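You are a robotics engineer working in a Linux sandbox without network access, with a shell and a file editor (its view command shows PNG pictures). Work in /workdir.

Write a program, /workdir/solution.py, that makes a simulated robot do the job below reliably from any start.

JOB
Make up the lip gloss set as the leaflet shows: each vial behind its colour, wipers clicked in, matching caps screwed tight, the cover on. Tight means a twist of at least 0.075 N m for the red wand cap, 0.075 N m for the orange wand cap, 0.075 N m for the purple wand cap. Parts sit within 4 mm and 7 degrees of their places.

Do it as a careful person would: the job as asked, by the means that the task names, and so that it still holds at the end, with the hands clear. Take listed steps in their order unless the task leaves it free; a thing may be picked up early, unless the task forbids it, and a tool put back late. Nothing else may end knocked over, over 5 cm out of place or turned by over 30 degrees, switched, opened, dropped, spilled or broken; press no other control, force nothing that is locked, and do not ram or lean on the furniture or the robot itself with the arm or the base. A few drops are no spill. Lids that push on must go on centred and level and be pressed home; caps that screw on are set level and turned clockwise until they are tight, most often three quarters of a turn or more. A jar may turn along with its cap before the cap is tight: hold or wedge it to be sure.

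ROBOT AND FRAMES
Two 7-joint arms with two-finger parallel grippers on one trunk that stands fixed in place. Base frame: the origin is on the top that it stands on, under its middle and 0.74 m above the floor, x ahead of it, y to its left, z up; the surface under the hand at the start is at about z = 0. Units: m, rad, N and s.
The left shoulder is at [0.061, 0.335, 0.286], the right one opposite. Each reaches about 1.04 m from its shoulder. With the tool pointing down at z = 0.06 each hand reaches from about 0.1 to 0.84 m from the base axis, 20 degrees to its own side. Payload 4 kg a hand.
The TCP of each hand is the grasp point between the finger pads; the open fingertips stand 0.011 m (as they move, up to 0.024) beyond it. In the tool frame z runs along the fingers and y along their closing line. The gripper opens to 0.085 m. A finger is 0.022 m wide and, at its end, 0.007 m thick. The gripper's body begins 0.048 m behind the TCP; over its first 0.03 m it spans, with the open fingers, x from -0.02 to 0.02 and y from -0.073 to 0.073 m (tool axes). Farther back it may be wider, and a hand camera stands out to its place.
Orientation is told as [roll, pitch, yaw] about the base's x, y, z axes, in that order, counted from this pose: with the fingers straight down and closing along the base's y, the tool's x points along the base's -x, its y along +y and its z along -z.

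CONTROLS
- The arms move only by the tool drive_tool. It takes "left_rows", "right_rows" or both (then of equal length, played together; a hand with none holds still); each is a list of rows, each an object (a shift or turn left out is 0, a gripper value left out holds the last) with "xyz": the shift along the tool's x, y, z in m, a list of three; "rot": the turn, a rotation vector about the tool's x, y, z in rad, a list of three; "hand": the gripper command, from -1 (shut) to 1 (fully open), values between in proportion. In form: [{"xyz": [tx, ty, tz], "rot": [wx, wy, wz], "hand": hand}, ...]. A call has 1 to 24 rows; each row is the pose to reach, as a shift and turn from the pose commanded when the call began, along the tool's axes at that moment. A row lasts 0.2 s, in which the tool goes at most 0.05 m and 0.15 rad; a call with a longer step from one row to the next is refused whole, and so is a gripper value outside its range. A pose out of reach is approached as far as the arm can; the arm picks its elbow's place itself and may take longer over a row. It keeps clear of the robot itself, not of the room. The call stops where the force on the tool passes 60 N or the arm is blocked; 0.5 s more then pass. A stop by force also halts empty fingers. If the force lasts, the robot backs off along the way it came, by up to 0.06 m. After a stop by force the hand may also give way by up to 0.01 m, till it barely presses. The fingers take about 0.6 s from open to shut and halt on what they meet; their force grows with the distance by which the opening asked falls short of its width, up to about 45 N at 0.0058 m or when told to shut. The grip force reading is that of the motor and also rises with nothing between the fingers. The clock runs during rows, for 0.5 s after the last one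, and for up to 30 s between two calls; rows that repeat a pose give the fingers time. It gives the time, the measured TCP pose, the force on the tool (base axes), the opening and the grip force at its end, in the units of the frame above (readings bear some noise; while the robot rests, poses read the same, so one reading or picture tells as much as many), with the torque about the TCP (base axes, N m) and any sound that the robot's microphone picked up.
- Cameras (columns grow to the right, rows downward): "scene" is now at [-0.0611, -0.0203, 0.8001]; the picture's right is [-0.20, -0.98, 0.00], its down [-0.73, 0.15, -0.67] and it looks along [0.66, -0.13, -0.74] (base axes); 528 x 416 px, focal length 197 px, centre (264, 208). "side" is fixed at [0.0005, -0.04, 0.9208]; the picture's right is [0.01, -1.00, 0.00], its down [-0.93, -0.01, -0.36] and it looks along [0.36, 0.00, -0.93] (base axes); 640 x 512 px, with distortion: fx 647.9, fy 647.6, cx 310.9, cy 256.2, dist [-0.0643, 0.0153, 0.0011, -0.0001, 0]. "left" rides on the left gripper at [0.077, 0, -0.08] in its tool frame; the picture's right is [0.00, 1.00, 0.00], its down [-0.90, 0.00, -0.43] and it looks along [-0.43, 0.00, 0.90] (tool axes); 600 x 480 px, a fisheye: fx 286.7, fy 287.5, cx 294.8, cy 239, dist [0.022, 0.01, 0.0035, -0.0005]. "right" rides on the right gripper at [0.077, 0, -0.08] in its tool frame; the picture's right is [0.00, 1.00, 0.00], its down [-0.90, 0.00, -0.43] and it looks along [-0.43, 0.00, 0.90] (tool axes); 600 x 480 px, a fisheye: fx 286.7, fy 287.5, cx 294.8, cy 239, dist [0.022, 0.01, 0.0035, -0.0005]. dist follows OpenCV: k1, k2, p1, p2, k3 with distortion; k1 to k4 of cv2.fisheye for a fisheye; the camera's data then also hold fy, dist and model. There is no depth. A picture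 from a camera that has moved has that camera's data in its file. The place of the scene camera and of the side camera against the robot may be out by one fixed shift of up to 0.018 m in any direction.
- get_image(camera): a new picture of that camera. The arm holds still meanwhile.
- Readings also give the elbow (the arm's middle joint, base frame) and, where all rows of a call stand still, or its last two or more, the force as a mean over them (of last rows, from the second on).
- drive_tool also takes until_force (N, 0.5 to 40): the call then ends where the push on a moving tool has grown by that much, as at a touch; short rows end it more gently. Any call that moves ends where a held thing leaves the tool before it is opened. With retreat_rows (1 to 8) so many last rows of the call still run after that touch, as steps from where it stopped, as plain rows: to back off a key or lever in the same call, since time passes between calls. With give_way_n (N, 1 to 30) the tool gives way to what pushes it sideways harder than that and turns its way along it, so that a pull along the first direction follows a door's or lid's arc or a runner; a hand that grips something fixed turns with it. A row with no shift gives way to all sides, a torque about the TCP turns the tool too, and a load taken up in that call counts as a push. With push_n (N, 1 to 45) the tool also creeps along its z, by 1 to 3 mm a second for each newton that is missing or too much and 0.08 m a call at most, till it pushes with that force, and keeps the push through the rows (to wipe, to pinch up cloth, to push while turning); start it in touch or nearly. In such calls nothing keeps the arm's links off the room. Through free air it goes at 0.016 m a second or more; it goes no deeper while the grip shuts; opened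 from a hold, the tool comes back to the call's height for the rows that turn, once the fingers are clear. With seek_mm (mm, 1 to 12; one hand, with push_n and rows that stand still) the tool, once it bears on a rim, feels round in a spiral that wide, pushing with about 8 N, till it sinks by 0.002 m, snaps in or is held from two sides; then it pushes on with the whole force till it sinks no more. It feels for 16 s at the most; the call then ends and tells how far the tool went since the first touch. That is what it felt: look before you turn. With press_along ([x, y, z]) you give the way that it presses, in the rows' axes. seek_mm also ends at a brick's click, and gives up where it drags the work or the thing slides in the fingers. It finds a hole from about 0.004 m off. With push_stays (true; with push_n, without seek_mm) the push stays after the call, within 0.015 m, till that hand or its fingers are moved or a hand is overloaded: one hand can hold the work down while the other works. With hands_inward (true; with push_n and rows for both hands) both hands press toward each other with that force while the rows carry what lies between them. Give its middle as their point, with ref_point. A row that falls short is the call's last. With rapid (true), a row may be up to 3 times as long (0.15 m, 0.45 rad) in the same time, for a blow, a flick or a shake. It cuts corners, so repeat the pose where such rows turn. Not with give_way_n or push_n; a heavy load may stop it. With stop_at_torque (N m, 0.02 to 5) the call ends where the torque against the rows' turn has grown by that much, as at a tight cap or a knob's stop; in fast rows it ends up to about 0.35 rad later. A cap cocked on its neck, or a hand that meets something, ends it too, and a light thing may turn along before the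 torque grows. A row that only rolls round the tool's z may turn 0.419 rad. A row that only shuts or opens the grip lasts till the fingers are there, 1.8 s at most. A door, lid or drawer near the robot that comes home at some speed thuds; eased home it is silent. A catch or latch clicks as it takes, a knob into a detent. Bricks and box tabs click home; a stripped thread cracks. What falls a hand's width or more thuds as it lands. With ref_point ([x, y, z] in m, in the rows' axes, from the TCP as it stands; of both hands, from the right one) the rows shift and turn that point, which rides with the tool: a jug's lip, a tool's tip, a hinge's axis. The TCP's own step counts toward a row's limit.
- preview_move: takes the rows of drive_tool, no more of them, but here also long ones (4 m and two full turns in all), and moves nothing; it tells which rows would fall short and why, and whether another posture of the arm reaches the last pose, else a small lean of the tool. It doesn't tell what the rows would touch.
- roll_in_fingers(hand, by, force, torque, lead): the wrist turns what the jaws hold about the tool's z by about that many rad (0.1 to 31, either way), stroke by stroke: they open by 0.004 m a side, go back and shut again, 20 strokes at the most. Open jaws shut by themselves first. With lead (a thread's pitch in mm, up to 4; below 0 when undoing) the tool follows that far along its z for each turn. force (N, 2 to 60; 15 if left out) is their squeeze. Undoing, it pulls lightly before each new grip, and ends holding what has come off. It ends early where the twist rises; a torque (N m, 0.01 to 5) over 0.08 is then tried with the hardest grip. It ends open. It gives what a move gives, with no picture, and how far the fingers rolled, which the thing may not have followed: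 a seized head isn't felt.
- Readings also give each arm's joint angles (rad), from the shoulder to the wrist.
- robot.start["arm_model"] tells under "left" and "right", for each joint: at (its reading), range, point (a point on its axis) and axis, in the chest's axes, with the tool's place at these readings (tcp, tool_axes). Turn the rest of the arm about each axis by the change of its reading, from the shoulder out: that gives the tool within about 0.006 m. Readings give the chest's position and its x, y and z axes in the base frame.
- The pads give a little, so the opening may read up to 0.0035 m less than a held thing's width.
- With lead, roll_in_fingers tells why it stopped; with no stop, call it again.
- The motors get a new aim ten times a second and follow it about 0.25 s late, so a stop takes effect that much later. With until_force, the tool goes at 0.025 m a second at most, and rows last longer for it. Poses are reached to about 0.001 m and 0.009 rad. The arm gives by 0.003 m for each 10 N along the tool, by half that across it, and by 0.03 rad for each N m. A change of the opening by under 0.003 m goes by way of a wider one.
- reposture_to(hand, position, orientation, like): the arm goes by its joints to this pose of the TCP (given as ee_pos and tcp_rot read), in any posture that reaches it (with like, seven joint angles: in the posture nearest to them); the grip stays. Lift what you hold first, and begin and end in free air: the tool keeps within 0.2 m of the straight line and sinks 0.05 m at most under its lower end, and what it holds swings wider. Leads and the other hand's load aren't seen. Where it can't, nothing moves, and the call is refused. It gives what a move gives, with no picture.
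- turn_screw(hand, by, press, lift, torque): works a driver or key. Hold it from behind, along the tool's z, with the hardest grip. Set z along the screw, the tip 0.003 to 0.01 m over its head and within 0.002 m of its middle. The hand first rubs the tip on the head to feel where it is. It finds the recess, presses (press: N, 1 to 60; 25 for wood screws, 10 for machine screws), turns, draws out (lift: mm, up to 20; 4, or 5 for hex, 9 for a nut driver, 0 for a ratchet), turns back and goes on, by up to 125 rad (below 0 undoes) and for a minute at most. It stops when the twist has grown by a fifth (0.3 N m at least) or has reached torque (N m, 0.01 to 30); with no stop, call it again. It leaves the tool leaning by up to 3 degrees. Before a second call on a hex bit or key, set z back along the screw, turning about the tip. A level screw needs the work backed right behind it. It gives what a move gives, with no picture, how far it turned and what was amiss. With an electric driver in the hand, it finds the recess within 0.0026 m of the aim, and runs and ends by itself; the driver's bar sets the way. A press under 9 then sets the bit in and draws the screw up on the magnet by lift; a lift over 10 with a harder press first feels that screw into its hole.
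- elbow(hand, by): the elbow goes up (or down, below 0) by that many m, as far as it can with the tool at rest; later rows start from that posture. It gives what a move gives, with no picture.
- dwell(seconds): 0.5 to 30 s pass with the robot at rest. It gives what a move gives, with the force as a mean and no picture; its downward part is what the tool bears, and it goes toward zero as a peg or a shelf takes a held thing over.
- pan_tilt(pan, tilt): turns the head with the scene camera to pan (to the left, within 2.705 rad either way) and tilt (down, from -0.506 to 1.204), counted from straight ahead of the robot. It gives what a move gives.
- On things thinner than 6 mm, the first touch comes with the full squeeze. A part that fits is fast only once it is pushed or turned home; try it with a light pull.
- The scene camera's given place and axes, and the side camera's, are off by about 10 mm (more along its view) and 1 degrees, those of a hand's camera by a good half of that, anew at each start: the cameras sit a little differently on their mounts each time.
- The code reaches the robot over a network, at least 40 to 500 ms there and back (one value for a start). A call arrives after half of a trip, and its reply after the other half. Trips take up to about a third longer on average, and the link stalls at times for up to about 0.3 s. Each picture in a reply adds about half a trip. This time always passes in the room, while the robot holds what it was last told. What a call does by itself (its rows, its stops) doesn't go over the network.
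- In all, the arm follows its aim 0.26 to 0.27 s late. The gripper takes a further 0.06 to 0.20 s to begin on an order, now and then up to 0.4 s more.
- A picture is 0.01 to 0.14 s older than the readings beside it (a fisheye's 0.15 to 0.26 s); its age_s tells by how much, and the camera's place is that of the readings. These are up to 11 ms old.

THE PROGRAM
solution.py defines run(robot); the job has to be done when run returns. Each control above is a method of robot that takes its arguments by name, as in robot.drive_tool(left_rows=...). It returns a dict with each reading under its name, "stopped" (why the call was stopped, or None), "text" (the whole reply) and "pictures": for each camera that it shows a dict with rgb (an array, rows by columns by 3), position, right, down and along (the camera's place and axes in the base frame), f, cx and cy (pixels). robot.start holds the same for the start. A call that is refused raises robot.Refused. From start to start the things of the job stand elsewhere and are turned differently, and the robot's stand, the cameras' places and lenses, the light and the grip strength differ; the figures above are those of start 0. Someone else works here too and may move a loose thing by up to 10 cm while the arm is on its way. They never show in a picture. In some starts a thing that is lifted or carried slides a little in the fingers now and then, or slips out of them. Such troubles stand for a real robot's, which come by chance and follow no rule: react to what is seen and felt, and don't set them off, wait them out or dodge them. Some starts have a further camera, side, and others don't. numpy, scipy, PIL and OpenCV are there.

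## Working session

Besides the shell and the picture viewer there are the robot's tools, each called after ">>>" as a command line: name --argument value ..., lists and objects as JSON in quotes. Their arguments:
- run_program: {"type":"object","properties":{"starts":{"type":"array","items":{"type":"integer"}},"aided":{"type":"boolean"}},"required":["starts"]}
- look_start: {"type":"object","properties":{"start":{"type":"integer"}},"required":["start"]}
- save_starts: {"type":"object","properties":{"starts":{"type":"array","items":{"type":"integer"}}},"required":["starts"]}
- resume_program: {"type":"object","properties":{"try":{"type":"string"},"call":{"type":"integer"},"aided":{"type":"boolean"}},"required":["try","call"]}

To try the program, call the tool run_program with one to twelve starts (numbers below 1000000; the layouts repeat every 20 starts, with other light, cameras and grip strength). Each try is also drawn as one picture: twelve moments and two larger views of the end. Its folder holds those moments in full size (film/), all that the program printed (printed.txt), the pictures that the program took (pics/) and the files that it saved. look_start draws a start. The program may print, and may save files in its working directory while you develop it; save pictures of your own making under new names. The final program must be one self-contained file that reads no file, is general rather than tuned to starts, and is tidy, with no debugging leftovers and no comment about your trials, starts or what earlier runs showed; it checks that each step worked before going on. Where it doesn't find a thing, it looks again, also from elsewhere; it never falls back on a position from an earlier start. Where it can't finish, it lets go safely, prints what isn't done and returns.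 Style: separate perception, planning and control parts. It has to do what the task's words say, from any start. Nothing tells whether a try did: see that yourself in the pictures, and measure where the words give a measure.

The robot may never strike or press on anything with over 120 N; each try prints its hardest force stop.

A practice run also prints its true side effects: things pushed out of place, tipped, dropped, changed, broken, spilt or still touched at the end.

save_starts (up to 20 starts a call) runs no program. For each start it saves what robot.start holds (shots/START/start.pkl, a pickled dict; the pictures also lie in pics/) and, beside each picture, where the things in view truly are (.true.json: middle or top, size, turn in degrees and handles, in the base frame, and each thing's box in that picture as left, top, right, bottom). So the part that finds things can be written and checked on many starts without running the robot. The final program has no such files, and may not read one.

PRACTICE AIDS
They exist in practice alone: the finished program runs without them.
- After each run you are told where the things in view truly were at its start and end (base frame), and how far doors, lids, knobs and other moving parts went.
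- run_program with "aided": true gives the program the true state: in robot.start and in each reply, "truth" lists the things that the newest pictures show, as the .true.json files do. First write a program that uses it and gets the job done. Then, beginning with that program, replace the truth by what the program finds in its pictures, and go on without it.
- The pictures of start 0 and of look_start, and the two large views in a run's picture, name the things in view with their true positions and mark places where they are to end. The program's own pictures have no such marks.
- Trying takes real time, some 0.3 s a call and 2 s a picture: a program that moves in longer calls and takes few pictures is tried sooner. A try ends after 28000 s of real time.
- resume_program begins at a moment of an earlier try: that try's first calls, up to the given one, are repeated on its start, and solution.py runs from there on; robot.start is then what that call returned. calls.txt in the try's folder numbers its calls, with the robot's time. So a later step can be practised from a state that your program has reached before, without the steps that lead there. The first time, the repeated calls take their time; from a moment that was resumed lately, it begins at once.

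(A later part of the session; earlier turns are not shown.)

```bash
cd /workdir/dev; cat p2_find.py
```

```text
# ======================================================================================
# Perception: the things and how to find them
# ======================================================================================

FALLEN, UPSIDE_DOWN = 0.3, 2.8
TUMBLING = freedom(height=0.01, tip=0.2)


@dataclass
class Model:
    """One sort of thing, which mostly stands at one of its levels.  Things with patches (each a paint and
    points that show it) are found by their blobs, at any of their tilts; the others by the marks on their top."""
    kind: str
    standing: Shape
    boxes: list
    symmetry: int
    allowed: np.ndarray
    bare: Shape = None
    patches: tuple = ()
    tilts: tuple = ()
    levels: tuple = (0.0,)
    headings: tuple = tuple(np.radians(np.arange(0, 180, 4)))
    least_support: float = 0.5
    tumbles: tuple = ()

    @property
    def sure_support(self):
        return 0.5 + self.least_support / 2

    @cached_property
    def unmarked(self):
        return replace(self.bare, marks=())

    @property
    def axis(self):
        """The ends of its pieces along its axis."""
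        return lattice([0], [0], [z for box in self.boxes for z in (box.low[2], box.high[2])])

    @property
    def lying(self):
        """Its pose when it lies on its side with its middle over the origin."""
        return (shift(z=self.boxes[0].high[0]) @ turn(y=np.radians(self.tilts[0]))
                @ shift(z=-self.standing.middle[2]))

    def resting(self, attitude):
        """Its pose on the table, over the origin, when it is turned in a given way."""
        corners = np.concatenate([box.moved(attitude).corners() for box in self.boxes])
        return shift(*-corners.mean(0)[:2], -corners[:, 2].min()) @ attitude

    def shape(self, pose):
        """Upright, a thing's lower parts are hidden or in shadow; upside down, the marks on its top are."""
        if tilt(pose) < FALLEN or not self.bare:
            return self.standing
        return self.bare if tilt(pose) < UPSIDE_DOWN else self.unmarked

    def settled(self, pose):
        """The pose, laid flat on the table or a board if it is nearly so.  Shadow makes a lying thing look higher."""
        for level in (0, BOARD_TOP) if self.tilts and tilt(pose) > 1 else ():
            flat = shift(*apply(pose, self.standing.middle)[:2], level) @ turn(z=fall_line(pose)) @ self.lying
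            above = apply(pose, self.axis)[:, 2] - apply(flat, self.axis)[:, 2]
            if -0.002 < above.min() and above.max() < 0.0055:
                return flat
        return pose

    def can_rest(self, pose, supports):
        """Whether a pose is above the table and, for a fallen thing, on it or on one of some boxes."""
        lowest = min(box.moved(pose).corners()[:, 2].min() for box in self.boxes)
        beneath = apply(pose, self.axis) - (self.boxes[0].high[1] + 0.007) * UP
        return lowest > -0.015 and (tilt(pose) < FALLEN or lowest < BOARD_TOP + 0.007
                                    or any(box.distance(beneath).min() < 0.002 for box in supports))


def vial_model(colour):
    boxes = [block(VIAL_HALF, VIAL_HALF, 0, VIAL_SHOULDER), block(NECK_RADIUS, NECK_RADIUS, 0, VIAL_HEIGHT)]
    middle = (0, 0, VIAL_SHOULDER / 2)
    bodies = ((bevelled(boxes[0], 0.0011), colour), (cylinder(NECK_RADIUS, VIAL_SHOULDER, VIAL_HEIGHT), "any"))
    bore = loop(circle(NECK_BORE, VIAL_HEIGHT, 20)[::-1], "light")
    patches = ((colour, lattice((-0.008, 0.008), (-0.008, 0.008), (0.004, 0.02, 0.04, 0.054))),
               ("white", circle(0.007, VIAL_HEIGHT - 0.002, 8)))
    return Model("vial", Shape(middle, (bore,), bodies), boxes, 4, freedom(height=0.01, tip=0.02),
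                 Shape(middle, (), bodies), patches, (90, 60, 30), (BOARD_TOP,))


def wiper_model():
    bore = loop(circle(WIPER_BORE, WIPER_HEIGHT, 20)[::-1], "light")
    middle = (0, 0, WIPER_FLANGE)
    ring = Shape(middle, (loop(circle(WIPER_RADIUS, WIPER_HEIGHT), "light"), bore))
    body = np.r_[circle(WIPER_FOOT, 0), cylinder(WIPER_BODY, WIPER_TAPER, WIPER_FLANGE)]
    bare = Shape(middle, (bore,), ((cylinder(WIPER_RADIUS, WIPER_FLANGE, WIPER_HEIGHT), "any"), (body, "any")))
    return Model("wiper", ring, [block(WIPER_RADIUS, WIPER_RADIUS, 0, WIPER_HEIGHT)], 12,
                 freedom(height=0.01, tip=0.03, spin=1e-5), bare, (("white", circle(WIPER_BODY, 0.014, 8)),),
                 (79, 40, 180), (BOARD_TOP, SOCKET_FLOOR + WIPER_SEAT), least_support=0.6)


def cap_model(colour):
    middle = (0, 0, CAP_HEIGHT / 2)
    bodies = ((cylinder(CAP_RADIUS, CAP_BAND, CAP_HEIGHT), colour), (cylinder(CAP_RADIUS, 0, CAP_BAND), "any"),
              (cylinder(WAND_RADIUS, -WAND_LENGTH, 0)[::2], "any"))
    boxes = [block(CAP_RADIUS, CAP_RADIUS, 0, CAP_HEIGHT), block(WAND_RADIUS, WAND_RADIUS, -WAND_LENGTH, 0)]
    patches = ((colour, cylinder(0.008, 0.007, 0.028)[::4]), ("white", lattice([0], [0], np.arange(-0.046, 0, 0.006))))
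    return Model("cap", Shape(middle, (), bodies[:2]), boxes, 12, freedom(height=0.01, tip=0.01, spin=1e-5),
                 Shape(middle, (), bodies), patches, (90, 78, 55, 30, 105, 130), (RACK_TOP, SOCKET_FLOOR + CAP_RESTING))


def cover_model():
    box, top = block(*COVER_HALF, 0, COVER_HEIGHT), loop(rectangle(*COVER_HALF, COVER_HEIGHT), "any")
    badge = loop(circle(BADGE_RADIUS, COVER_HEIGHT, 90), "any")
    standing = Shape((0, 0, COVER_HEIGHT), (top, badge), ((box.corners(), "any"),))
    bare = Shape((0, 0, COVER_HEIGHT / 2), (badge,), ((box.corners(), "cool"),), clear=True)
    return Model("cover", standing, [box], 2, freedom(height=0.01, tip=0.02), bare, levels=(0.001, BOARD_TOP + 0.001),
                 least_support=0.58, tumbles=(turn(y=np.pi / 2), turn(y=np.pi), turn(x=np.pi / 2)))


def stand_model():
    sockets = [loop(rectangle(SOCKET_HALF, SOCKET_HALF, STAND_TOP, x)[::-1], "light") for x in SOCKETS]
    plinth = loop(rectangle(*PLINTH_HALF, PLINTH_TOP), "any")
    shape = Shape((0, 0, STAND_TOP), (loop(rectangle(*STAND_HALF, STAND_TOP), "grey"), *sockets, plinth))
    boxes = [block(*STAND_HALF, 0, STAND_TOP), block(*PLINTH_HALF, 0, PLINTH_TOP)]
    return Model("stand", shape, boxes, 2, freedom(), shape, least_support=0.55)


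def board_model(felt_half, *fittings):
    shape = Shape((0, 0, BOARD_TOP), (loop(rectangle(*felt_half, BOARD_TOP), "grey"),))
    boxes = [block(*np.add(felt_half, BOARD_RIM), 0, BOARD_TOP), *fittings]
    return Model("board", shape, boxes, 2, freedom(), least_support=0.35)


def leaflet_model():
    """The leaflet's frame lies in the middle of its foot, with x pointing away from its reader."""
    lean = turn(y=LEAFLET_LEAN)
    edge = apply(lean, [(0, y * LEAFLET_HALF, z * LEAFLET_HEIGHT / 3) for y, z in ((1, 1), (1, 0), (-1, 0), (-1, 1))])
    boxes = [Box(lean, (0, -LEAFLET_HALF, 0), (0.02, LEAFLET_HALF, LEAFLET_HEIGHT)),
             Box(np.eye(4), (0.07, -LEAFLET_HALF, 0), (LEAFLET_DEPTH, LEAFLET_HALF, 0.11))]
    return Model("leaflet", Shape((0, 0, 0), (Stroke(edge[:-1], edge[1:], "grey"),)), boxes, 1, freedom(),
                 headings=tuple(np.radians(np.arange(-15, 16))), least_support=0.2)


def refine(model, guess, views, screens=(), reach=8.0):
    """Fit a thing at rest, from a guess at its pose.  Unless the views speak against it, one that is nearly
    upright is set upright, and back on its usual level if it seems to have sunk in."""
    allowed = model.allowed if tilt(guess) < FALLEN else TUMBLING
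    fit = fit_shape(model.shape(guess), guess, views, allowed, screens, reach)
    if model.shape(fit.pose) is not model.shape(guess):
        fit = fit_shape(model.shape(fit.pose), fit.pose, views, allowed, screens, 3)
    if tilt(fit.pose) > 0.1 or model.allowed[2] < 0.001:
        return fit
    middle = model.standing.middle
    pose = shift(*apply(fit.pose, middle) - middle) @ turn(z=heading(fit.pose))
    allowed = model.allowed * (1, 1, 1, 1e-4, 1e-4, 1)
    if 0 < model.levels[0] - pose[2, 3] < 0.005:
        pose[2, 3], allowed[2] = model.levels[0], 1e-5
    upright = fit_shape(model.standing, pose, views, allowed, screens, 5)
    return upright if tilt(fit.pose) < 1.5 * model.allowed[3] or upright.support > fit.support - 0.05 else fit


def refine_held(model, guess, view, screens, overlap):
    """Fit a thing between the fingers, where it may have swivelled, or slid down by as much as they overlap it.
    A changed pose has to fit clearly better.  Glossy faces mirror the table there, so any tint counts as colour."""
    def merit(fit):
        change = inverse(guess) @ fit.pose
        doubt = 2 * ramp(abs(change[2, 3]), 0, 0.007) + 1.6 * ramp(tilt(change) + 20 * length(change[:2, 3]), 0.01, 0.02)
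        return fit.support - doubt / np.sqrt(np.clip(len(fit.hits[0]), 16, 120))

    def best_fit(guesses, allowed, reach):
        return max((fit_shape(shape, pose, [view], np.array(allowed), screens, reach, axes) for pose in guesses), key=merit)

    shape = replace(model.bare, bodies=[(body, "tint" if cue in COLOURS else cue) for body, cue in model.bare.bodies])
    axes = turn(z=np.arctan2(-view.tool[0, 1], view.tool[1, 1]))[:3, :3]
    slid = best_fit([raised(guess, -slide) for slide in np.arange(-0.004, overlap, 0.004)],
                    (0.0001, 0.0001, 0.005, 0.002, 0.002, 0.002), 8)
    swivels = [view.tool @ turn(y=angle) @ inverse(view.tool) for angle in (0, -0.08, 0.08)]
    swivelled = best_fit([swivel @ pose for swivel in swivels for pose in (guess, slid.pose)],
                         (0.002, 0.0001, 0.005, 0.002, 0.1, 0.002), 12)
    return max(slid, swivelled, key=merit) if swivelled.support > 0.6 else slid


def paint_share(views, paint, points, screens=()):
    """How much of those points (along the last axis) that the views show has the paint."""
    seen = np.array([view.shows(points, screens) for view in views])
    shares = np.array([sample(view.haze[paint], view.project(points)) for view in views]) / 255
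    return (shares * seen).sum((0, -1)) / np.maximum(seen.sum((0, -1)), 1)


def badge_shows(model, pose, views, screens):
    """Whether the views show the cover's badge, by its rim or by its tint, where a pose has it."""
    rings = apply(pose, [circle(share * BADGE_RADIUS, COVER_HEIGHT) for share in (0.5, 1.7)])
    for view in views:
        inside, around = sample(view.rgb, view.project(rings))[:, view.shows(rings[0], screens)] @ CUES["tint"]
        if np.sum(inside - around > 3.5) > max(10, 0.7 * len(inside)):
            return True
    badge = replace(model.bare, bodies=())
    return Fit(pose, [match_edges(view, badge, pose, 2, screens) for view in views]).support > 0.5


def looks_like_cover(model, pose, views, screens):
    """An upright cover shows its badge.  A fallen one casts a green haze within its outline
    and has no badge at its mouth."""
    if tilt(pose) < FALLEN:
        return badge_shows(model, pose, views, screens)
    hazy = []
    for edges in (match_edges(view, model.unmarked, pose, 2, screens) for view in views):
        if len(edges.pixels):
            across = edges.pixels[:, None] + np.r_[-6:-2, 3:7][:, None] * edges.normals[:, None]
            inside, outside = (sample(edges.view.rgb, across) @ CUES["tint"]).reshape(-1, 2, 4).mean(2).T
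            hazy.extend(outside - inside > 2)
    return sum(hazy) > max(130, 0.6 * len(hazy)) and not badge_shows(model, pose @ shift(z=-COVER_HEIGHT), views, screens)


def believable(model, fit, screens, expected):
    """Whether a fit has the right paint and can rest there.  Unless it is where expected, two views must bear it out."""
    views = [edges.view for edges in fit.edges]
    unmoved = expected is not None and length(apply(fit.pose, model.axis) - apply(expected, model.axis)).max() < 0.003
    painted = all(paint_share(views, paint, apply(fit.pose, points)) > 0.3 for paint, points in model.patches[:1])
    alike = painted and (model.kind != "cover" or looks_like_cover(model, fit.pose, views, screens))
    borne_out = fit.support >= model.least_support and fit.witnesses >= (1 if unmoved else 2)
    return alike and borne_out and model.can_rest(fit.pose, screens)


def blob_rays(view, paint):
    """Rays to the middles of those blobs of a paint that have the size of a part."""
    _, _, stats, middles = cv2.connectedComponentsWithStats(np.uint8(view.haze[paint] > 100))
    widths, areas = stats[:, 2:4].max(1), stats[:, 4]
    return view.rays(middles[(areas > 25) & (widths < (50 if paint == "white" else 200))])


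def blob_places(views, paint, screens):
    """Points over the table where the rays to blobs meet, those that most views agree on first."""
    points = np.zeros((0, 3))
    for (a, first), (b, second) in itertools.combinations([(view, blob_rays(view, paint)) for view in views], 2):
        first, second = np.broadcast_arrays(first[:, None], second)
        normal, apart = np.cross(first, second), b.eye - a.eye
        s, t = ((np.cross(apart, rays) * normal).sum(-1) / (length(normal) ** 2 + 1e-9) for rays in (second, first))
        on_first, on_second = a.eye + s[..., None] * first, b.eye + t[..., None] * second
        meet = (length(normal) > 0.12) & (length(on_first - on_second) < 0.009)
        meet &= (np.minimum(s, t) > 0.06) & (np.maximum(s, t) < 0.45)
        points = np.r_[points, (on_first + on_second)[meet] / 2]
    points = points[(points[:, 2] > -0.012) & (points[:, 2] < 0.13)]
    for box in screens:
        points = points[box.distance(points) > 0]
    places = []
    while len(points):
        near = length(points[:, None] - points) < 0.009
        members = near[near.sum(1).argmax()]
        places.append(np.median(points[members], 0))
        points = points[~members]
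    return places


def upright_guesses(model, place):
    """Poses of an upright thing with its middle at a place, or over the level nearest to that."""
    foot = place[2] - model.standing.middle[2]
    level = min(model.levels, key=lambda level: abs(level - foot))
    return [shift(*place[:2], z) @ spin for z in ((level, foot) if abs(level - foot) > 0.004 else (level,))
            for spin in spins(16)[:4 if model.symmetry == 4 else 1]]


def fallen_guesses(model, place, views, screens):
    """Poses of a fallen thing with its middle at a place; of a thing with two paints, those that suit them best."""
    poses = [shift(*place) @ spin @ turn(y=np.radians(degrees)) @ shift(*np.negative(model.standing.middle))
             for degrees in model.tilts for spin in spins(1 if degrees == 180 else 8 if len(model.patches) == 1 else 48)]
    poses = [pose for pose in poses if model.can_rest(pose, screens)]
    if not poses or len(model.patches) == 1:
        return poses
    close = nearest_views(views, place, screens)
    main, other = (paint_share(close, paint, np.array([apply(pose, points) for pose in poses]), screens)
                   for paint, points in model.patches)
    return [poses[k] for k in np.argsort(-main - other / 2)[:4] if main[k] > 0.3]


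MAP_CELL = 0.002
MAP_GRID = np.stack(np.meshgrid(np.arange(-0.05, 0.72, MAP_CELL), np.arange(-0.62, 0.74, MAP_CELL), [0.0],
                                indexing="ij"), -1)[:, :, 0]
DIRECTIONS = np.arange(16) * np.pi / 8


def edge_maps(views, cue, height):
    """For each direction, a map of how well the views agree on such an edge at a given height."""
    totals = np.zeros((len(DIRECTIONS), *MAP_GRID.shape[:2]), np.float32)
    counts = np.zeros(MAP_GRID.shape[:2], np.float32)
    for view in views:
        middle = (view.eye[:2] - MAP_GRID[0, 0, :2]) / MAP_CELL
        radius = 1.2 * (view.eye[2] - height) / MAP_CELL
        window = tuple(slice(max(0, int(m - radius)), int(m + radius)) for m in middle)
        points = MAP_GRID[window] + (0, 0, height)
        seen = view.shows(points)
        smooth = cv2.GaussianBlur(view.rgb @ np.float32(CUES.get(cue, CUES["grey"])), (0, 0), 1.0)
        fall = -np.stack(np.gradient(sample(smooth, view.project(points))), -1)
        strength, angle = ramp(length(fall), 2, 7) * seen, np.arctan2(fall[..., 1], fall[..., 0])
        for total, direction in zip(totals, DIRECTIONS):
            agreement = np.cos(angle - np.float32(direction))
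            edges = strength * ramp(abs(agreement) if cue == "any" else agreement, 0.85, 0.95)
            total[window] += seen * cv2.dilate(np.float32(edges), np.ones((3, 3)))
        counts[window] += seen
    return (totals + 0.02) / (counts + 0.1)


def mark_guesses(model, views, near=None, spacings=(0.008, 0.008, 0.2)):
    """Likely poses of an upright thing: where the marks on its top best match the views' edges."""
    top, marks = model.standing.middle[2], model.standing.marks
    points, ways = map(np.concatenate, zip(*(m.spread(length(m.ends - m.starts) / 0.007) for m in marks)))
    distinct = [k for k in np.unique(np.round(points / 0.003), axis=0, return_index=True)[1] if points[k, 2] == top]
    points, ways = points[distinct], ways[distinct]
    rows, columns = MAP_GRID.shape[:2]
    border = int(length(points[:, :2]).max() / MAP_CELL) + 2
    best, poses = np.zeros((rows, columns), np.float32), np.zeros((rows, columns, 2))
    for level in model.levels:
        maps = np.pad(edge_maps(views, marks[0].cue, level + top), ((0,), (border,), (border,)))
        for angle in model.headings:
            cells = np.round(apply(turn(z=angle), points)[:, :2] / MAP_CELL).astype(int) + border
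            normals = np.round((np.arctan2(-ways[:, 0], ways[:, 1]) + angle) / DIRECTIONS[1]).astype(int)
            score = np.zeros_like(best)
            for (row, column), normal in zip(cells, normals % len(DIRECTIONS)):
                score += maps[normal, row:row + rows, column:column + columns]
            score = cv2.blur(score, (3, 3))
            poses[score > best] = level, angle
            best = np.maximum(best, score)
    if near is not None:
        best *= length(MAP_GRID[..., :2] - near[:2]) < 0.13
    guesses = []
    for spacing in (*spacings, 0.0):
        cell = np.unravel_index(best.argmax(), best.shape)
        guesses.append(shift(*MAP_GRID[cell][:2], poses[cell][0]) @ turn(z=poses[cell][1]))
        best *= length(MAP_GRID - MAP_GRID[cell]) > spacing
    return guesses


def tumbled_guesses(model, tumble, views, screens, near):
    """The likeliest pose of a clear box that has tumbled onto another face, both ways round."""
    resting = model.resting(tumble)
    size = model.boxes[0].moved(resting).corners().max(0)
    face = Shape((0, 0, size[2]), (loop(rectangle(*size), "cool"),))
    places = mark_guesses(replace(model, standing=face, levels=(0.002, 0.012)), views, near, [0.025] * 7)
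    fits = [fit_shape(model.unmarked, place @ resting, nearest_views(views, place[:3, 3], screens), TUMBLING, screens, 24)
            for place in places]
    best = max(fits, key=lambda fit: np.sum(np.concatenate(fit.hits) - 0.5))
    return [best.pose @ inverse(resting) @ spin @ resting for spin in spins(2)]


def leaning_guesses(model, upright):
    """Poses of a box that leans to the front or the back, with its top where an upright pose has it."""
    top = shift(*model.standing.middle)
    return [upright @ top @ turn(x=angle) @ inverse(top) for angle in (0.4, -0.4, 0.7, -0.7)]


def nearest_views(views, point, screens=(), count=4):
    """The views that show a point best."""
    def cost(view):
        return length(view.eye - point) + 1.0 * ~view.shows([point])[0] + 0.2 * ~view.shows([point], screens)[0]
    return sorted(views, key=cost)[:count]


def search(model, views, screens, barred, expected=None, near=None):
    """The best fit of a thing outside the barred boxes, or None.
    The expected pose gets the benefit of the doubt, then upright ones."""
    def batches():
        if expected is not None:
            yield [expected], 0.15
        if model.patches:
            places = blob_places(views, model.patches[0][0], screens)[:6]
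            yield from ((upright_guesses(model, place), 0.05) for place in places)
            yield from ((fallen_guesses(model, place, views, screens), 0.0) for place in places)
        else:
            upright = mark_guesses(model, views, near)
            yield upright, 0.05
            if model.tumbles:
                yield from ((tumbled_guesses(model, way, views, screens, near), 0.0) for way in model.tumbles[::-1])
                yield leaning_guesses(model, upright[0]), 0.0

    best, merit = None, 0.0
    for guesses, bonus in batches():
        for guess in guesses:
            fit = refine(model, guess, nearest_views(views, apply(guess, model.standing.middle), screens), screens)
            free = all(box.distance(apply(fit.pose, model.shape(fit.pose).middle)) > 0 for box in barred)
            if free and believable(model, fit, screens, expected) and fit.support + bonus > merit:
                best, merit = fit, fit.support + bonus
        if best and best.support > model.sure_support:
            break
    return best


def sight_stand(model, view, near=None):
    """Fit the stand in one view of a camera whose mount is still in doubt."""
    allowed = freedom(height=0.01, tip=0.02)
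    return max((fit_shape(model.standing, guess, [view], allowed) for guess in mark_guesses(model, [view], near)),
               key=lambda fit: fit.support)


def sight_leaflet(model, views):
    """The leaflet's pose.  Unlike other long edges, its foot has paper behind it and wood beside that."""
    def paper(pose, across):
        points = apply(pose @ turn(y=LEAFLET_LEAN), lattice([0], LEAFLET_HALF * np.array(across), (0.02, 0.05, 0.08)))
        colours = np.concatenate([sample(view.rgb, view.project(points))[view.shows(points)] for view in views])
        return (np.sum(colours @ CUES["grey"] > 25) + 1) / (len(colours) + 2)

    guesses = mark_guesses(model, views)
    contrasts = np.array([paper(pose, np.linspace(-0.9, 0.9, 10)) - paper(pose, (-1.2, -1.1, 1.1, 1.2))
                          for pose in guesses])
    return guesses[np.argmax(contrasts > contrasts.max() - 0.1)]


def read_labels(stand, views, screens=()):
    """How clearly labels show on a stand's front face, and their colours from left to right.
    They are compared with the white between them, which lies in the same light."""
    places = sorted((*SOCKETS, SOCKETS[0] / 2, SOCKETS[2] / 2))
    points = apply(stand, [lattice(x + np.linspace(-0.005, 0.005, 5), [-STAND_HALF[1]], [LABEL_LEVEL])
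                           for x in places])
    facing = [view for view in views
              if unit(apply(inverse(stand), view.eye))[1] < -0.22 and view.shows(points, screens).all()]
    if not facing:
        return 0.0, None
    logs = np.log(np.median([sample(view.rgb, view.project(points)).mean(1) for view in facing], 0) + 3)
    labels = logs[::2] - logs[1::2].mean(0)
    red, blue = (labels[:, [0, 2]] - labels[:, [1]]).T
    by_hue = sorted(COLOURS, key=HUES.get)
    return np.median(red + 0.48 * blue), [by_hue[rank] for rank in np.arctan2(blue, red).argsort().argsort()]
```

```bash
cd /workdir/dev; cat p3_scene.py p5_ctrl.py
```

```text
# ======================================================================================
# Perception: what is known of the scene
# ======================================================================================

NEAREST_LEAFLET = shift(0.33, -0.04)
TALLEST_PART = 0.115
COVER_ON_END = 0.15


@dataclass(eq=False)
class Thing:
    """A thing with its pose, which is None while it is lost or held, and the views that showed it."""
    name: str
    model: Model
    pose: np.ndarray = None
    views: tuple = ()
    last_place: tuple = (0.3, 0.0, 0.0)
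    last_axis: tuple = (1.0, 0.0, 0.0)
    doubted_at: np.ndarray = None

    @property
    def middle(self):
        return apply(self.pose, self.model.standing.middle)

    @property
    def boxes(self):
        return [box.moved(self.pose) for box in self.model.boxes]

    @property
    def top(self):
        return max(box.corners()[:, 2].max() for box in self.boxes)

    @property
    def landmarks(self):
        """Its middle and its highest corners, which a good view of the thing shows."""
        corners = self.boxes[0].corners()
        return np.r_[corners[np.argsort(corners[:, 2])[4:]], [self.middle]]

    def turn_round(self):
        """Swap the front and the back, which its outline does not tell apart."""
        self.pose = self.pose @ turn(z=np.pi)
        self.last_axis = self.pose[:3, 0]


def room_boxes(leaflet):
    """The robot's fixed parts, the shelf over the leaflet, the walls behind it and to its left,
    and a safety margin round all of it but its foot."""
    x, y = leaflet[:2, 3]
    shoulders = [block(0.055, 0.055, 0, 0.34).moved(shift(0.061, side * 0.335)) for side in (1, -1)]
    corners = [((-0.2, -0.045, 0), (0.05, 0.045, 0.9)), ((x - 0.02, -1, 0.64), (1, 1, 1)),
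               ((x + 0.22, -1, 0), (1, 1, 1)), ((-1, y + 0.60, 0), (1, 1, 1))]
    margin = block(0, LEAFLET_HALF, 0.07, LEAFLET_HEIGHT).grown(0.013).moved(leaflet @ turn(y=LEAFLET_LEAN))
    return [*shoulders, *(Box(np.eye(4), low, high) for low, high in corners), margin]


class Scene:
    """The things of the job, kept up to date from views."""

    def __init__(self):
        pegs = [block(PEG_RADIUS, PEG_RADIUS, 0, PEG_TOP).moved(shift(*peg)) for peg in PEGS]
        self.leaflet = Thing("leaflet", leaflet_model(), NEAREST_LEAFLET)
        self.stand = Thing("stand", stand_model())
        self.vials = {colour: Thing(f"{colour} vial", vial_model(colour)) for colour in COLOURS}
        self.wipers = {colour: Thing("wiper", wiper_model()) for colour in COLOURS}
        self.caps = {colour: Thing(f"{colour} cap", cap_model(colour)) for colour in COLOURS}
        self.cover = Thing("cover", cover_model())
        self.vial_board = Thing("vial board", board_model(VIAL_FELT_HALF, *pegs))
        self.wand_board = Thing("wand board", board_model(WAND_FELT_HALF, Box(np.eye(4), *RACK_CORNERS)))
        self.parts = [*self.vials.values(), *self.caps.values(), *self.wipers.values(), self.cover]
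        self.seated = {}

    def known(self):
        things = (self.leaflet, self.stand, *self.parts, self.vial_board, self.wand_board)
        return [thing for thing in things if (self.stand if thing in self.seated else thing).pose is not None]

    def screens(self, thing):
        """Boxes that may hide a thing; they are wide enough to blot out its twins and the leaflet's pictures."""
        margins = {thing.name: 0.005, self.leaflet.name: 0.012}
        exempt = [thing, self.cover, *(self.seated if thing is self.stand else ())]
        return [box.grown(margins.get(other.name, 0.0005)) for other in self.known() if other not in exempt
                for box in other.boxes if box.high[2] > BOARD_TOP]

    def skyline(self, held):
        """The height that no resting part rises above.  A cover that has got lost may be standing on its end."""
        lost = self.cover.views and self.cover.pose is None and self.cover not in held
        tops = [part.top for part in self.parts if part.pose is not None]
        return max([COVER_ON_END if lost else TALLEST_PART, *tops])

    def put(self, thing, pose, views=()):
        """Note a thing's pose; what is seated in the stand moves with it."""
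        if thing.model.symmetry == 2 and thing.last_axis @ pose[:3, 0] < 0:
            pose = pose @ turn(z=np.pi)
        thing.pose = on_table(pose) if thing is self.stand else thing.model.settled(pose)
        thing.views, thing.last_place, thing.last_axis = tuple(views), thing.middle, pose[:3, 0]
        if thing is self.stand:
            for part, seat in self.seated.items():
                part.pose = thing.pose @ seat

    def seat(self, thing, seated=True):
        """Note whether a part rides with the stand."""
        self.seated.pop(thing, None)
        if seated:
            self.seated[thing] = inverse(self.stand.pose) @ thing.pose
        self.stand.model.standing.riders = [box.grown(0.0005).moved(seat) for part, seat in self.seated.items()
                                            if part is not self.cover for box in part.model.boxes]

    def lose(self, thing):
        self.seat(thing, False)
        thing.pose = None

    def barred(self, thing):
        """Boxes in which a thing's middle can't be: the leaflet's footprint, the rack, the stand and its parts."""
        boxes = [Box(self.leaflet.pose, (0.012, -LEAFLET_HALF, -1), (LEAFLET_DEPTH, LEAFLET_HALF, 1))]
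        for board in (self.vial_board, self.wand_board):
            if board is not thing and board.pose is not None:
                boxes += [box.grown(0.022 if thing is self.stand else -0.005) for box in board.boxes]
        if thing in self.parts and self.stand.pose is not None:
            boxes += [self.stand.boxes[0].grown(0.005), *(part.boxes[0].grown(-0.002) for part in self.seated)]
        return boxes

    def locate(self, thing, views, near=None, sure=False, decoys=()):
        """Find a thing in views, outside the decoy boxes, and note its pose.  Returns whether it was found."""
        screens, barred = [*self.screens(thing), *decoys], [*self.barred(thing), *decoys]
        fit = search(thing.model, views, screens, barred, thing.pose, near)
        if fit is None or (sure and fit.support < thing.model.sure_support):
            return False
        self.put(thing, fit.pose, [edges.view for edges in fit.edges])
        return True

    def touch_up(self, thing, views):
        self.put(thing, refine(thing.model, thing.pose, views, self.screens(thing), 5).pose, views)

    def locate_all(self, views):
        self.put(self.leaflet, sight_leaflet(self.leaflet.model, views))
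        for part in self.parts:
            self.locate(part, views)
        for board, parts in ((self.vial_board, self.vials), (self.wand_board, self.caps)):
            near = np.median([part.last_place for part in parts.values()], 0)
            if self.locate(board, views, near) and apply(inverse(board.pose), near)[1] > 0:
                board.turn_round()

    def missing(self, thing, views):
        """Whether views that show a thing's place fail to show the thing there."""
        shape, screens = thing.model.shape(thing.pose), self.screens(thing)
        fit = fit_shape(shape, thing.pose, views, freedom(0.0003, 0.0003, spin=0.003), screens, 2)
        return len(np.concatenate(fit.hits)) >= 16 and fit.support < 0.7 * thing.model.least_support

    def track(self, thing, views):
        """Find a thing again in close views, and follow the things around it that have been moved.
        Returns whether it was found."""
        for other in self.known():
            distance = length((other.middle - thing.middle)[:2])
            if other is not thing and other not in self.seated and distance < 0.17:
                beneath = other is self.stand and distance < 0.06
                if self.missing(other, views):
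                    self.locate(other, views, other.middle, sure=not beneath)
                elif beneath:
                    self.touch_up(other, views)
        self.seat(thing, False)
        return self.locate(thing, views)

    def confirm(self, thing, view):
        """Whether a new view still shows a thing in its place; if so it joins the fit of its pose.
        A doubt is not raised twice in a row where a closer look has found the thing unmoved."""
        cleared = thing.doubted_at is not None and length(thing.middle - thing.doubted_at) < 0.003
        thing.doubted_at = None
        if not self.missing(thing, [view]):
            self.touch_up(thing, [*thing.views[-4:], view])
        elif not cleared:
            thing.doubted_at = thing.middle
        return thing.doubted_at is None


# ======================================================================================
# Control
# ======================================================================================

ARM_GIVE = np.array([0.00015, 0.00015, 0.00035])
TIGHT_TWIST = 0.11
TIGHTENING_GRIP = 21


class Setback(Exception):
    """A step did not go as planned; the job looks again and tries once more."""


class Refusal(Setback):
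    """The robot would not carry out a call."""


class Link:
    """Calls the robot, keeps its newest readings and counts the snaps that it has heard."""

    def __init__(self, robot):
        self.robot = robot
        self.readings = dict(robot.start)
        self.snaps = 0

    def call(self, control, **arguments):
        try:
            reply = getattr(self.robot, control)(**arguments)
        except self.robot.Refused as refusal:
            raise Refusal(f"{control} was refused: {refusal}") from refusal
        if "clock" in reply:
            self.readings = {**self.readings, **reply}
        self.snaps += "snap" in reply["text"]
        return reply


def paced(start, goal, step):
    """One pose for each row on the straight way to a goal, easing in and out."""
    way, turned = goal[:3, 3] - start[:3, 3], rotation_vector(inverse(start) @ goal)
    steps = max(length(way) / step, length(turned) / 0.1, 0.1)
    count = int(np.ceil(steps + min(2.0, steps)))
    speeds = np.minimum(np.minimum(np.arange(1, count + 1), np.arange(count, 0, -1)), 3)
    return [shift(*share * way) @ start @ turn(*share * turned) for share in np.cumsum(speeds) / speeds.sum()]


@dataclass
class Load:
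    """A held thing, its pose in the tool frame, and the pose that it was taken from.
    A slack load has left the pads, but may still hang between the fingers."""
    thing: Thing
    pose: np.ndarray
    grip: Grip
    origin: np.ndarray
    slack: bool = False

    @property
    def overlap(self):
        """How far the thing can slide down before it leaves the fingers."""
        return self.thing.model.boxes[0].high[2] - self.grip.height


class Arm:
    """One arm with its gripper and its camera."""

    def __init__(self, link, side):
        start = link.robot.start
        self.link, self.side = link, side
        self.reach = Reach(start["arm_model"][side], start["chest position"])
        self.camera = HandCamera(start["pictures"][side])
        self.aim = self.pose
        self.load = None
        self.grip_stiffness = 4500.0

    def reading(self, name):
        return self.link.readings[f"{self.side}_{name}"]

    @property
    def pose(self):
        return tool_pose(self.reading("ee_pos"), *self.reading("tcp_rot")[::-1])

    @property
    def unloaded_pose(self):
        """Where the tool would be if the arm did not give way to the force on it."""
        push = self.reading("force") @ self.pose[:3, :3]
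        return self.pose @ shift(*(-ARM_GIVE * push * (abs(push) > 2)))

    @property
    def joints(self):
        return np.array(self.reading("joint angles"))

    @property
    def opening(self):
        return self.reading("gripper_width")

    @property
    def load_boxes(self):
        return [box.moved(self.load.pose) for box in self.load.thing.model.boxes] if self.load else []

    def is_at(self, pose):
        offset = inverse(self.pose) @ pose
        return length(offset[:3, 3]) < 0.004 and length(rotation_vector(offset)) < 0.05

    def look(self):
        picture = self.link.call("get_image", camera=self.side)["pictures"][self.side]
        return View(self.camera, picture["rgb"], self.pose, self.opening, self.load_boxes)

    def grips(self, width):
        """Whether the fingers have halted on something of this width."""
        return self.reading("gripper_force") > 2 and -0.003 < self.opening - width < 0.004

    def check_load(self, since):
        """Raise a setback if the load has slipped out since the tool was at an earlier pose."""
        load = self.load
        if load and not load.slack and not self.grips(load.grip.width):
            may_hang = load.thing.model.kind == "wiper"
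            self.load = replace(load, pose=shift(z=0.03) @ load.pose, slack=True) if may_hang else None
            load.thing.last_place = (since[:3, 3] + self.pose[:3, 3]) / 2
            raise Setback(f"the {load.thing.name} slipped out of the fingers")

    def reposture(self, joints, tool=None):
        """Go by a straight line in the joints to a posture, or to a pose in the posture nearest to it."""
        since, tool = self.pose, self.reach.chain(joints)[0] if tool is None else tool
        stopped = self.link.call("reposture_to", hand=self.side, position=tool[:3, 3].tolist(),
                                 orientation=tool_angles(tool)[::-1].tolist(), like=joints.tolist())["stopped"]
        self.aim = self.pose
        self.check_load(since)
        if stopped:
            raise Setback(f"the {self.side} arm was stopped: {stopped}")

    def drive(self, poses, opening=None, **options):
        """Play one row for each pose.  Returns why the rows were stopped, or None."""
        hand = {} if opening is None else {"hand": float(2 * opening / FULL_OPENING - 1)}
        for first in range(0, len(poses), 24):
            since, part = self.pose, poses[first:first + 24]
            steps = [inverse(self.aim) @ pose for pose in part]
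            rows = [{"xyz": step[:3, 3].tolist(), "rot": rotation_vector(step).tolist(), **hand} for step in steps]
            reply = self.link.call("drive_tool", **{f"{self.side}_rows": rows}, **options)
            stopped = reply["stopped"] or ("out of reach" if "out of reach" in reply["text"] else None)
            self.aim = self.unloaded_pose if stopped or "push_n" in options else part[-1]
            self.check_load(since)
            if stopped:
                return stopped
        return None

    def set_opening(self, opening):
        self.drive([self.aim], opening)

    def fly(self, poses, **options):
        """Go through some poses in free air."""
        stopped = self.drive(poses + poses[-1:], **options)
        if stopped:
            raise Setback(f"the {self.side} arm was stopped: {stopped}")

    def glide(self, goal, step=0.02, **options):
        self.fly(paced(self.aim, goal, step), **options)

    def swing(self, joints):
        """Go to a posture.  Where the robot will not do so by its joints, drive the tool along the same path."""
        try:
            self.reposture(joints)
        except Refusal:
            stops = [self.aim] + [self.reach.chain(between)[0] for between in np.linspace(self.joints, joints, 9)[1:]]
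            self.fly([pose for leg in zip(stops, stops[1:]) for pose in paced(*leg, 0.02)])

    def descend(self, goal):
        """Go straight to a pose among the parts, ready to stop at a touch."""
        self.glide(goal, 0.005, until_force=4)

    def feel(self, goal, force=4, step=0.0015):
        """Creep toward a pose until the tool is pushed back.  Returns whether it was."""
        return self.drive(paced(self.aim, goal, step), until_force=force) is not None

    def settle(self, goal, point=(0, 0, 0), tolerance=0.0004):
        """Correct in free air until a point that rides with the tool is where the goal puts it."""
        for _ in range(4):
            miss = apply(goal, point) - apply(self.pose, point)
            turned = length(rotation_vector(inverse(self.pose) @ goal))
            if length(miss[:2]) < tolerance and abs(miss[2]) < 0.001 and turned < 0.01:
                break
            self.aim = shift(*-miss) @ goal if turned < 0.01 else self.pose
            self.drive([goal] * 2)

    def grope(self):
        """With the load on a rim, feel round in a spiral until it sinks."""
        self.drive([self.aim] * 2, push_n=6, seek_mm=5, press_along=(-UP @ self.aim[:3, :3]).tolist())

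    def squeeze(self, width, force):
        """Shut the fingers on a thing with about the given force, learning how hard this gripper grips.
        Returns whether they hold it."""
        for _ in range(2):
            asked = max(0.0, width - force / self.grip_stiffness)
            self.set_opening(asked)
            if not self.grips(width):
                return False
            felt = self.reading("gripper_force")
            self.grip_stiffness = np.clip(felt / max(self.opening - asked, 0.001), 1500, 9000)
            if abs(felt - force) < 0.2 * force:
                break
        return True

    def grasp(self, thing, grip):
        if not self.squeeze(grip.width, grip.force):
            self.set_opening(grip.opening)
            raise Setback(f"the fingers missed the {thing.name}")
        held = inverse(self.pose) @ thing.pose
        self.load = Load(thing, held if grip.twist or grip.offset else between_pads(held), grip, thing.pose)

    def release(self):
        opening, self.load = self.load.grip.opening, None
        self.set_opening(opening - 0.004)

    def twist(self, count):
        """The mean of so many readings of the torque against a clockwise turn."""
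        return np.mean([self.link.call("dwell", seconds=0.5)[f"{self.side}_ft_torque"][2] for _ in range(count)])

    def spin(self, angle):
        """Spin a cap along its thread until it binds or comes off.  Returns by how much it was turned."""
        reply = self.link.call("roll_in_fingers", hand=self.side, by=float(angle), force=15.0, torque=0.1,
                               lead=float(np.copysign(2.0, angle)))
        self.aim = self.pose
        return reply["fingers rolled"]

    def tighten(self, width):
        """Turn a cap on in small steps, bearing down so that the stand stays put.  The grip slips
        before the thread is harmed.  Returns whether the cap is tight."""
        if self.squeeze(width, TIGHTENING_GRIP):
            for _ in range(16):
                self.drive([self.aim @ turn(z=0.022)] * 2, push_n=8)
                if self.reading("ft_torque")[2] > 0.8 * TIGHT_TWIST and self.twist(6) > TIGHT_TWIST:
                    return True
        return False
```

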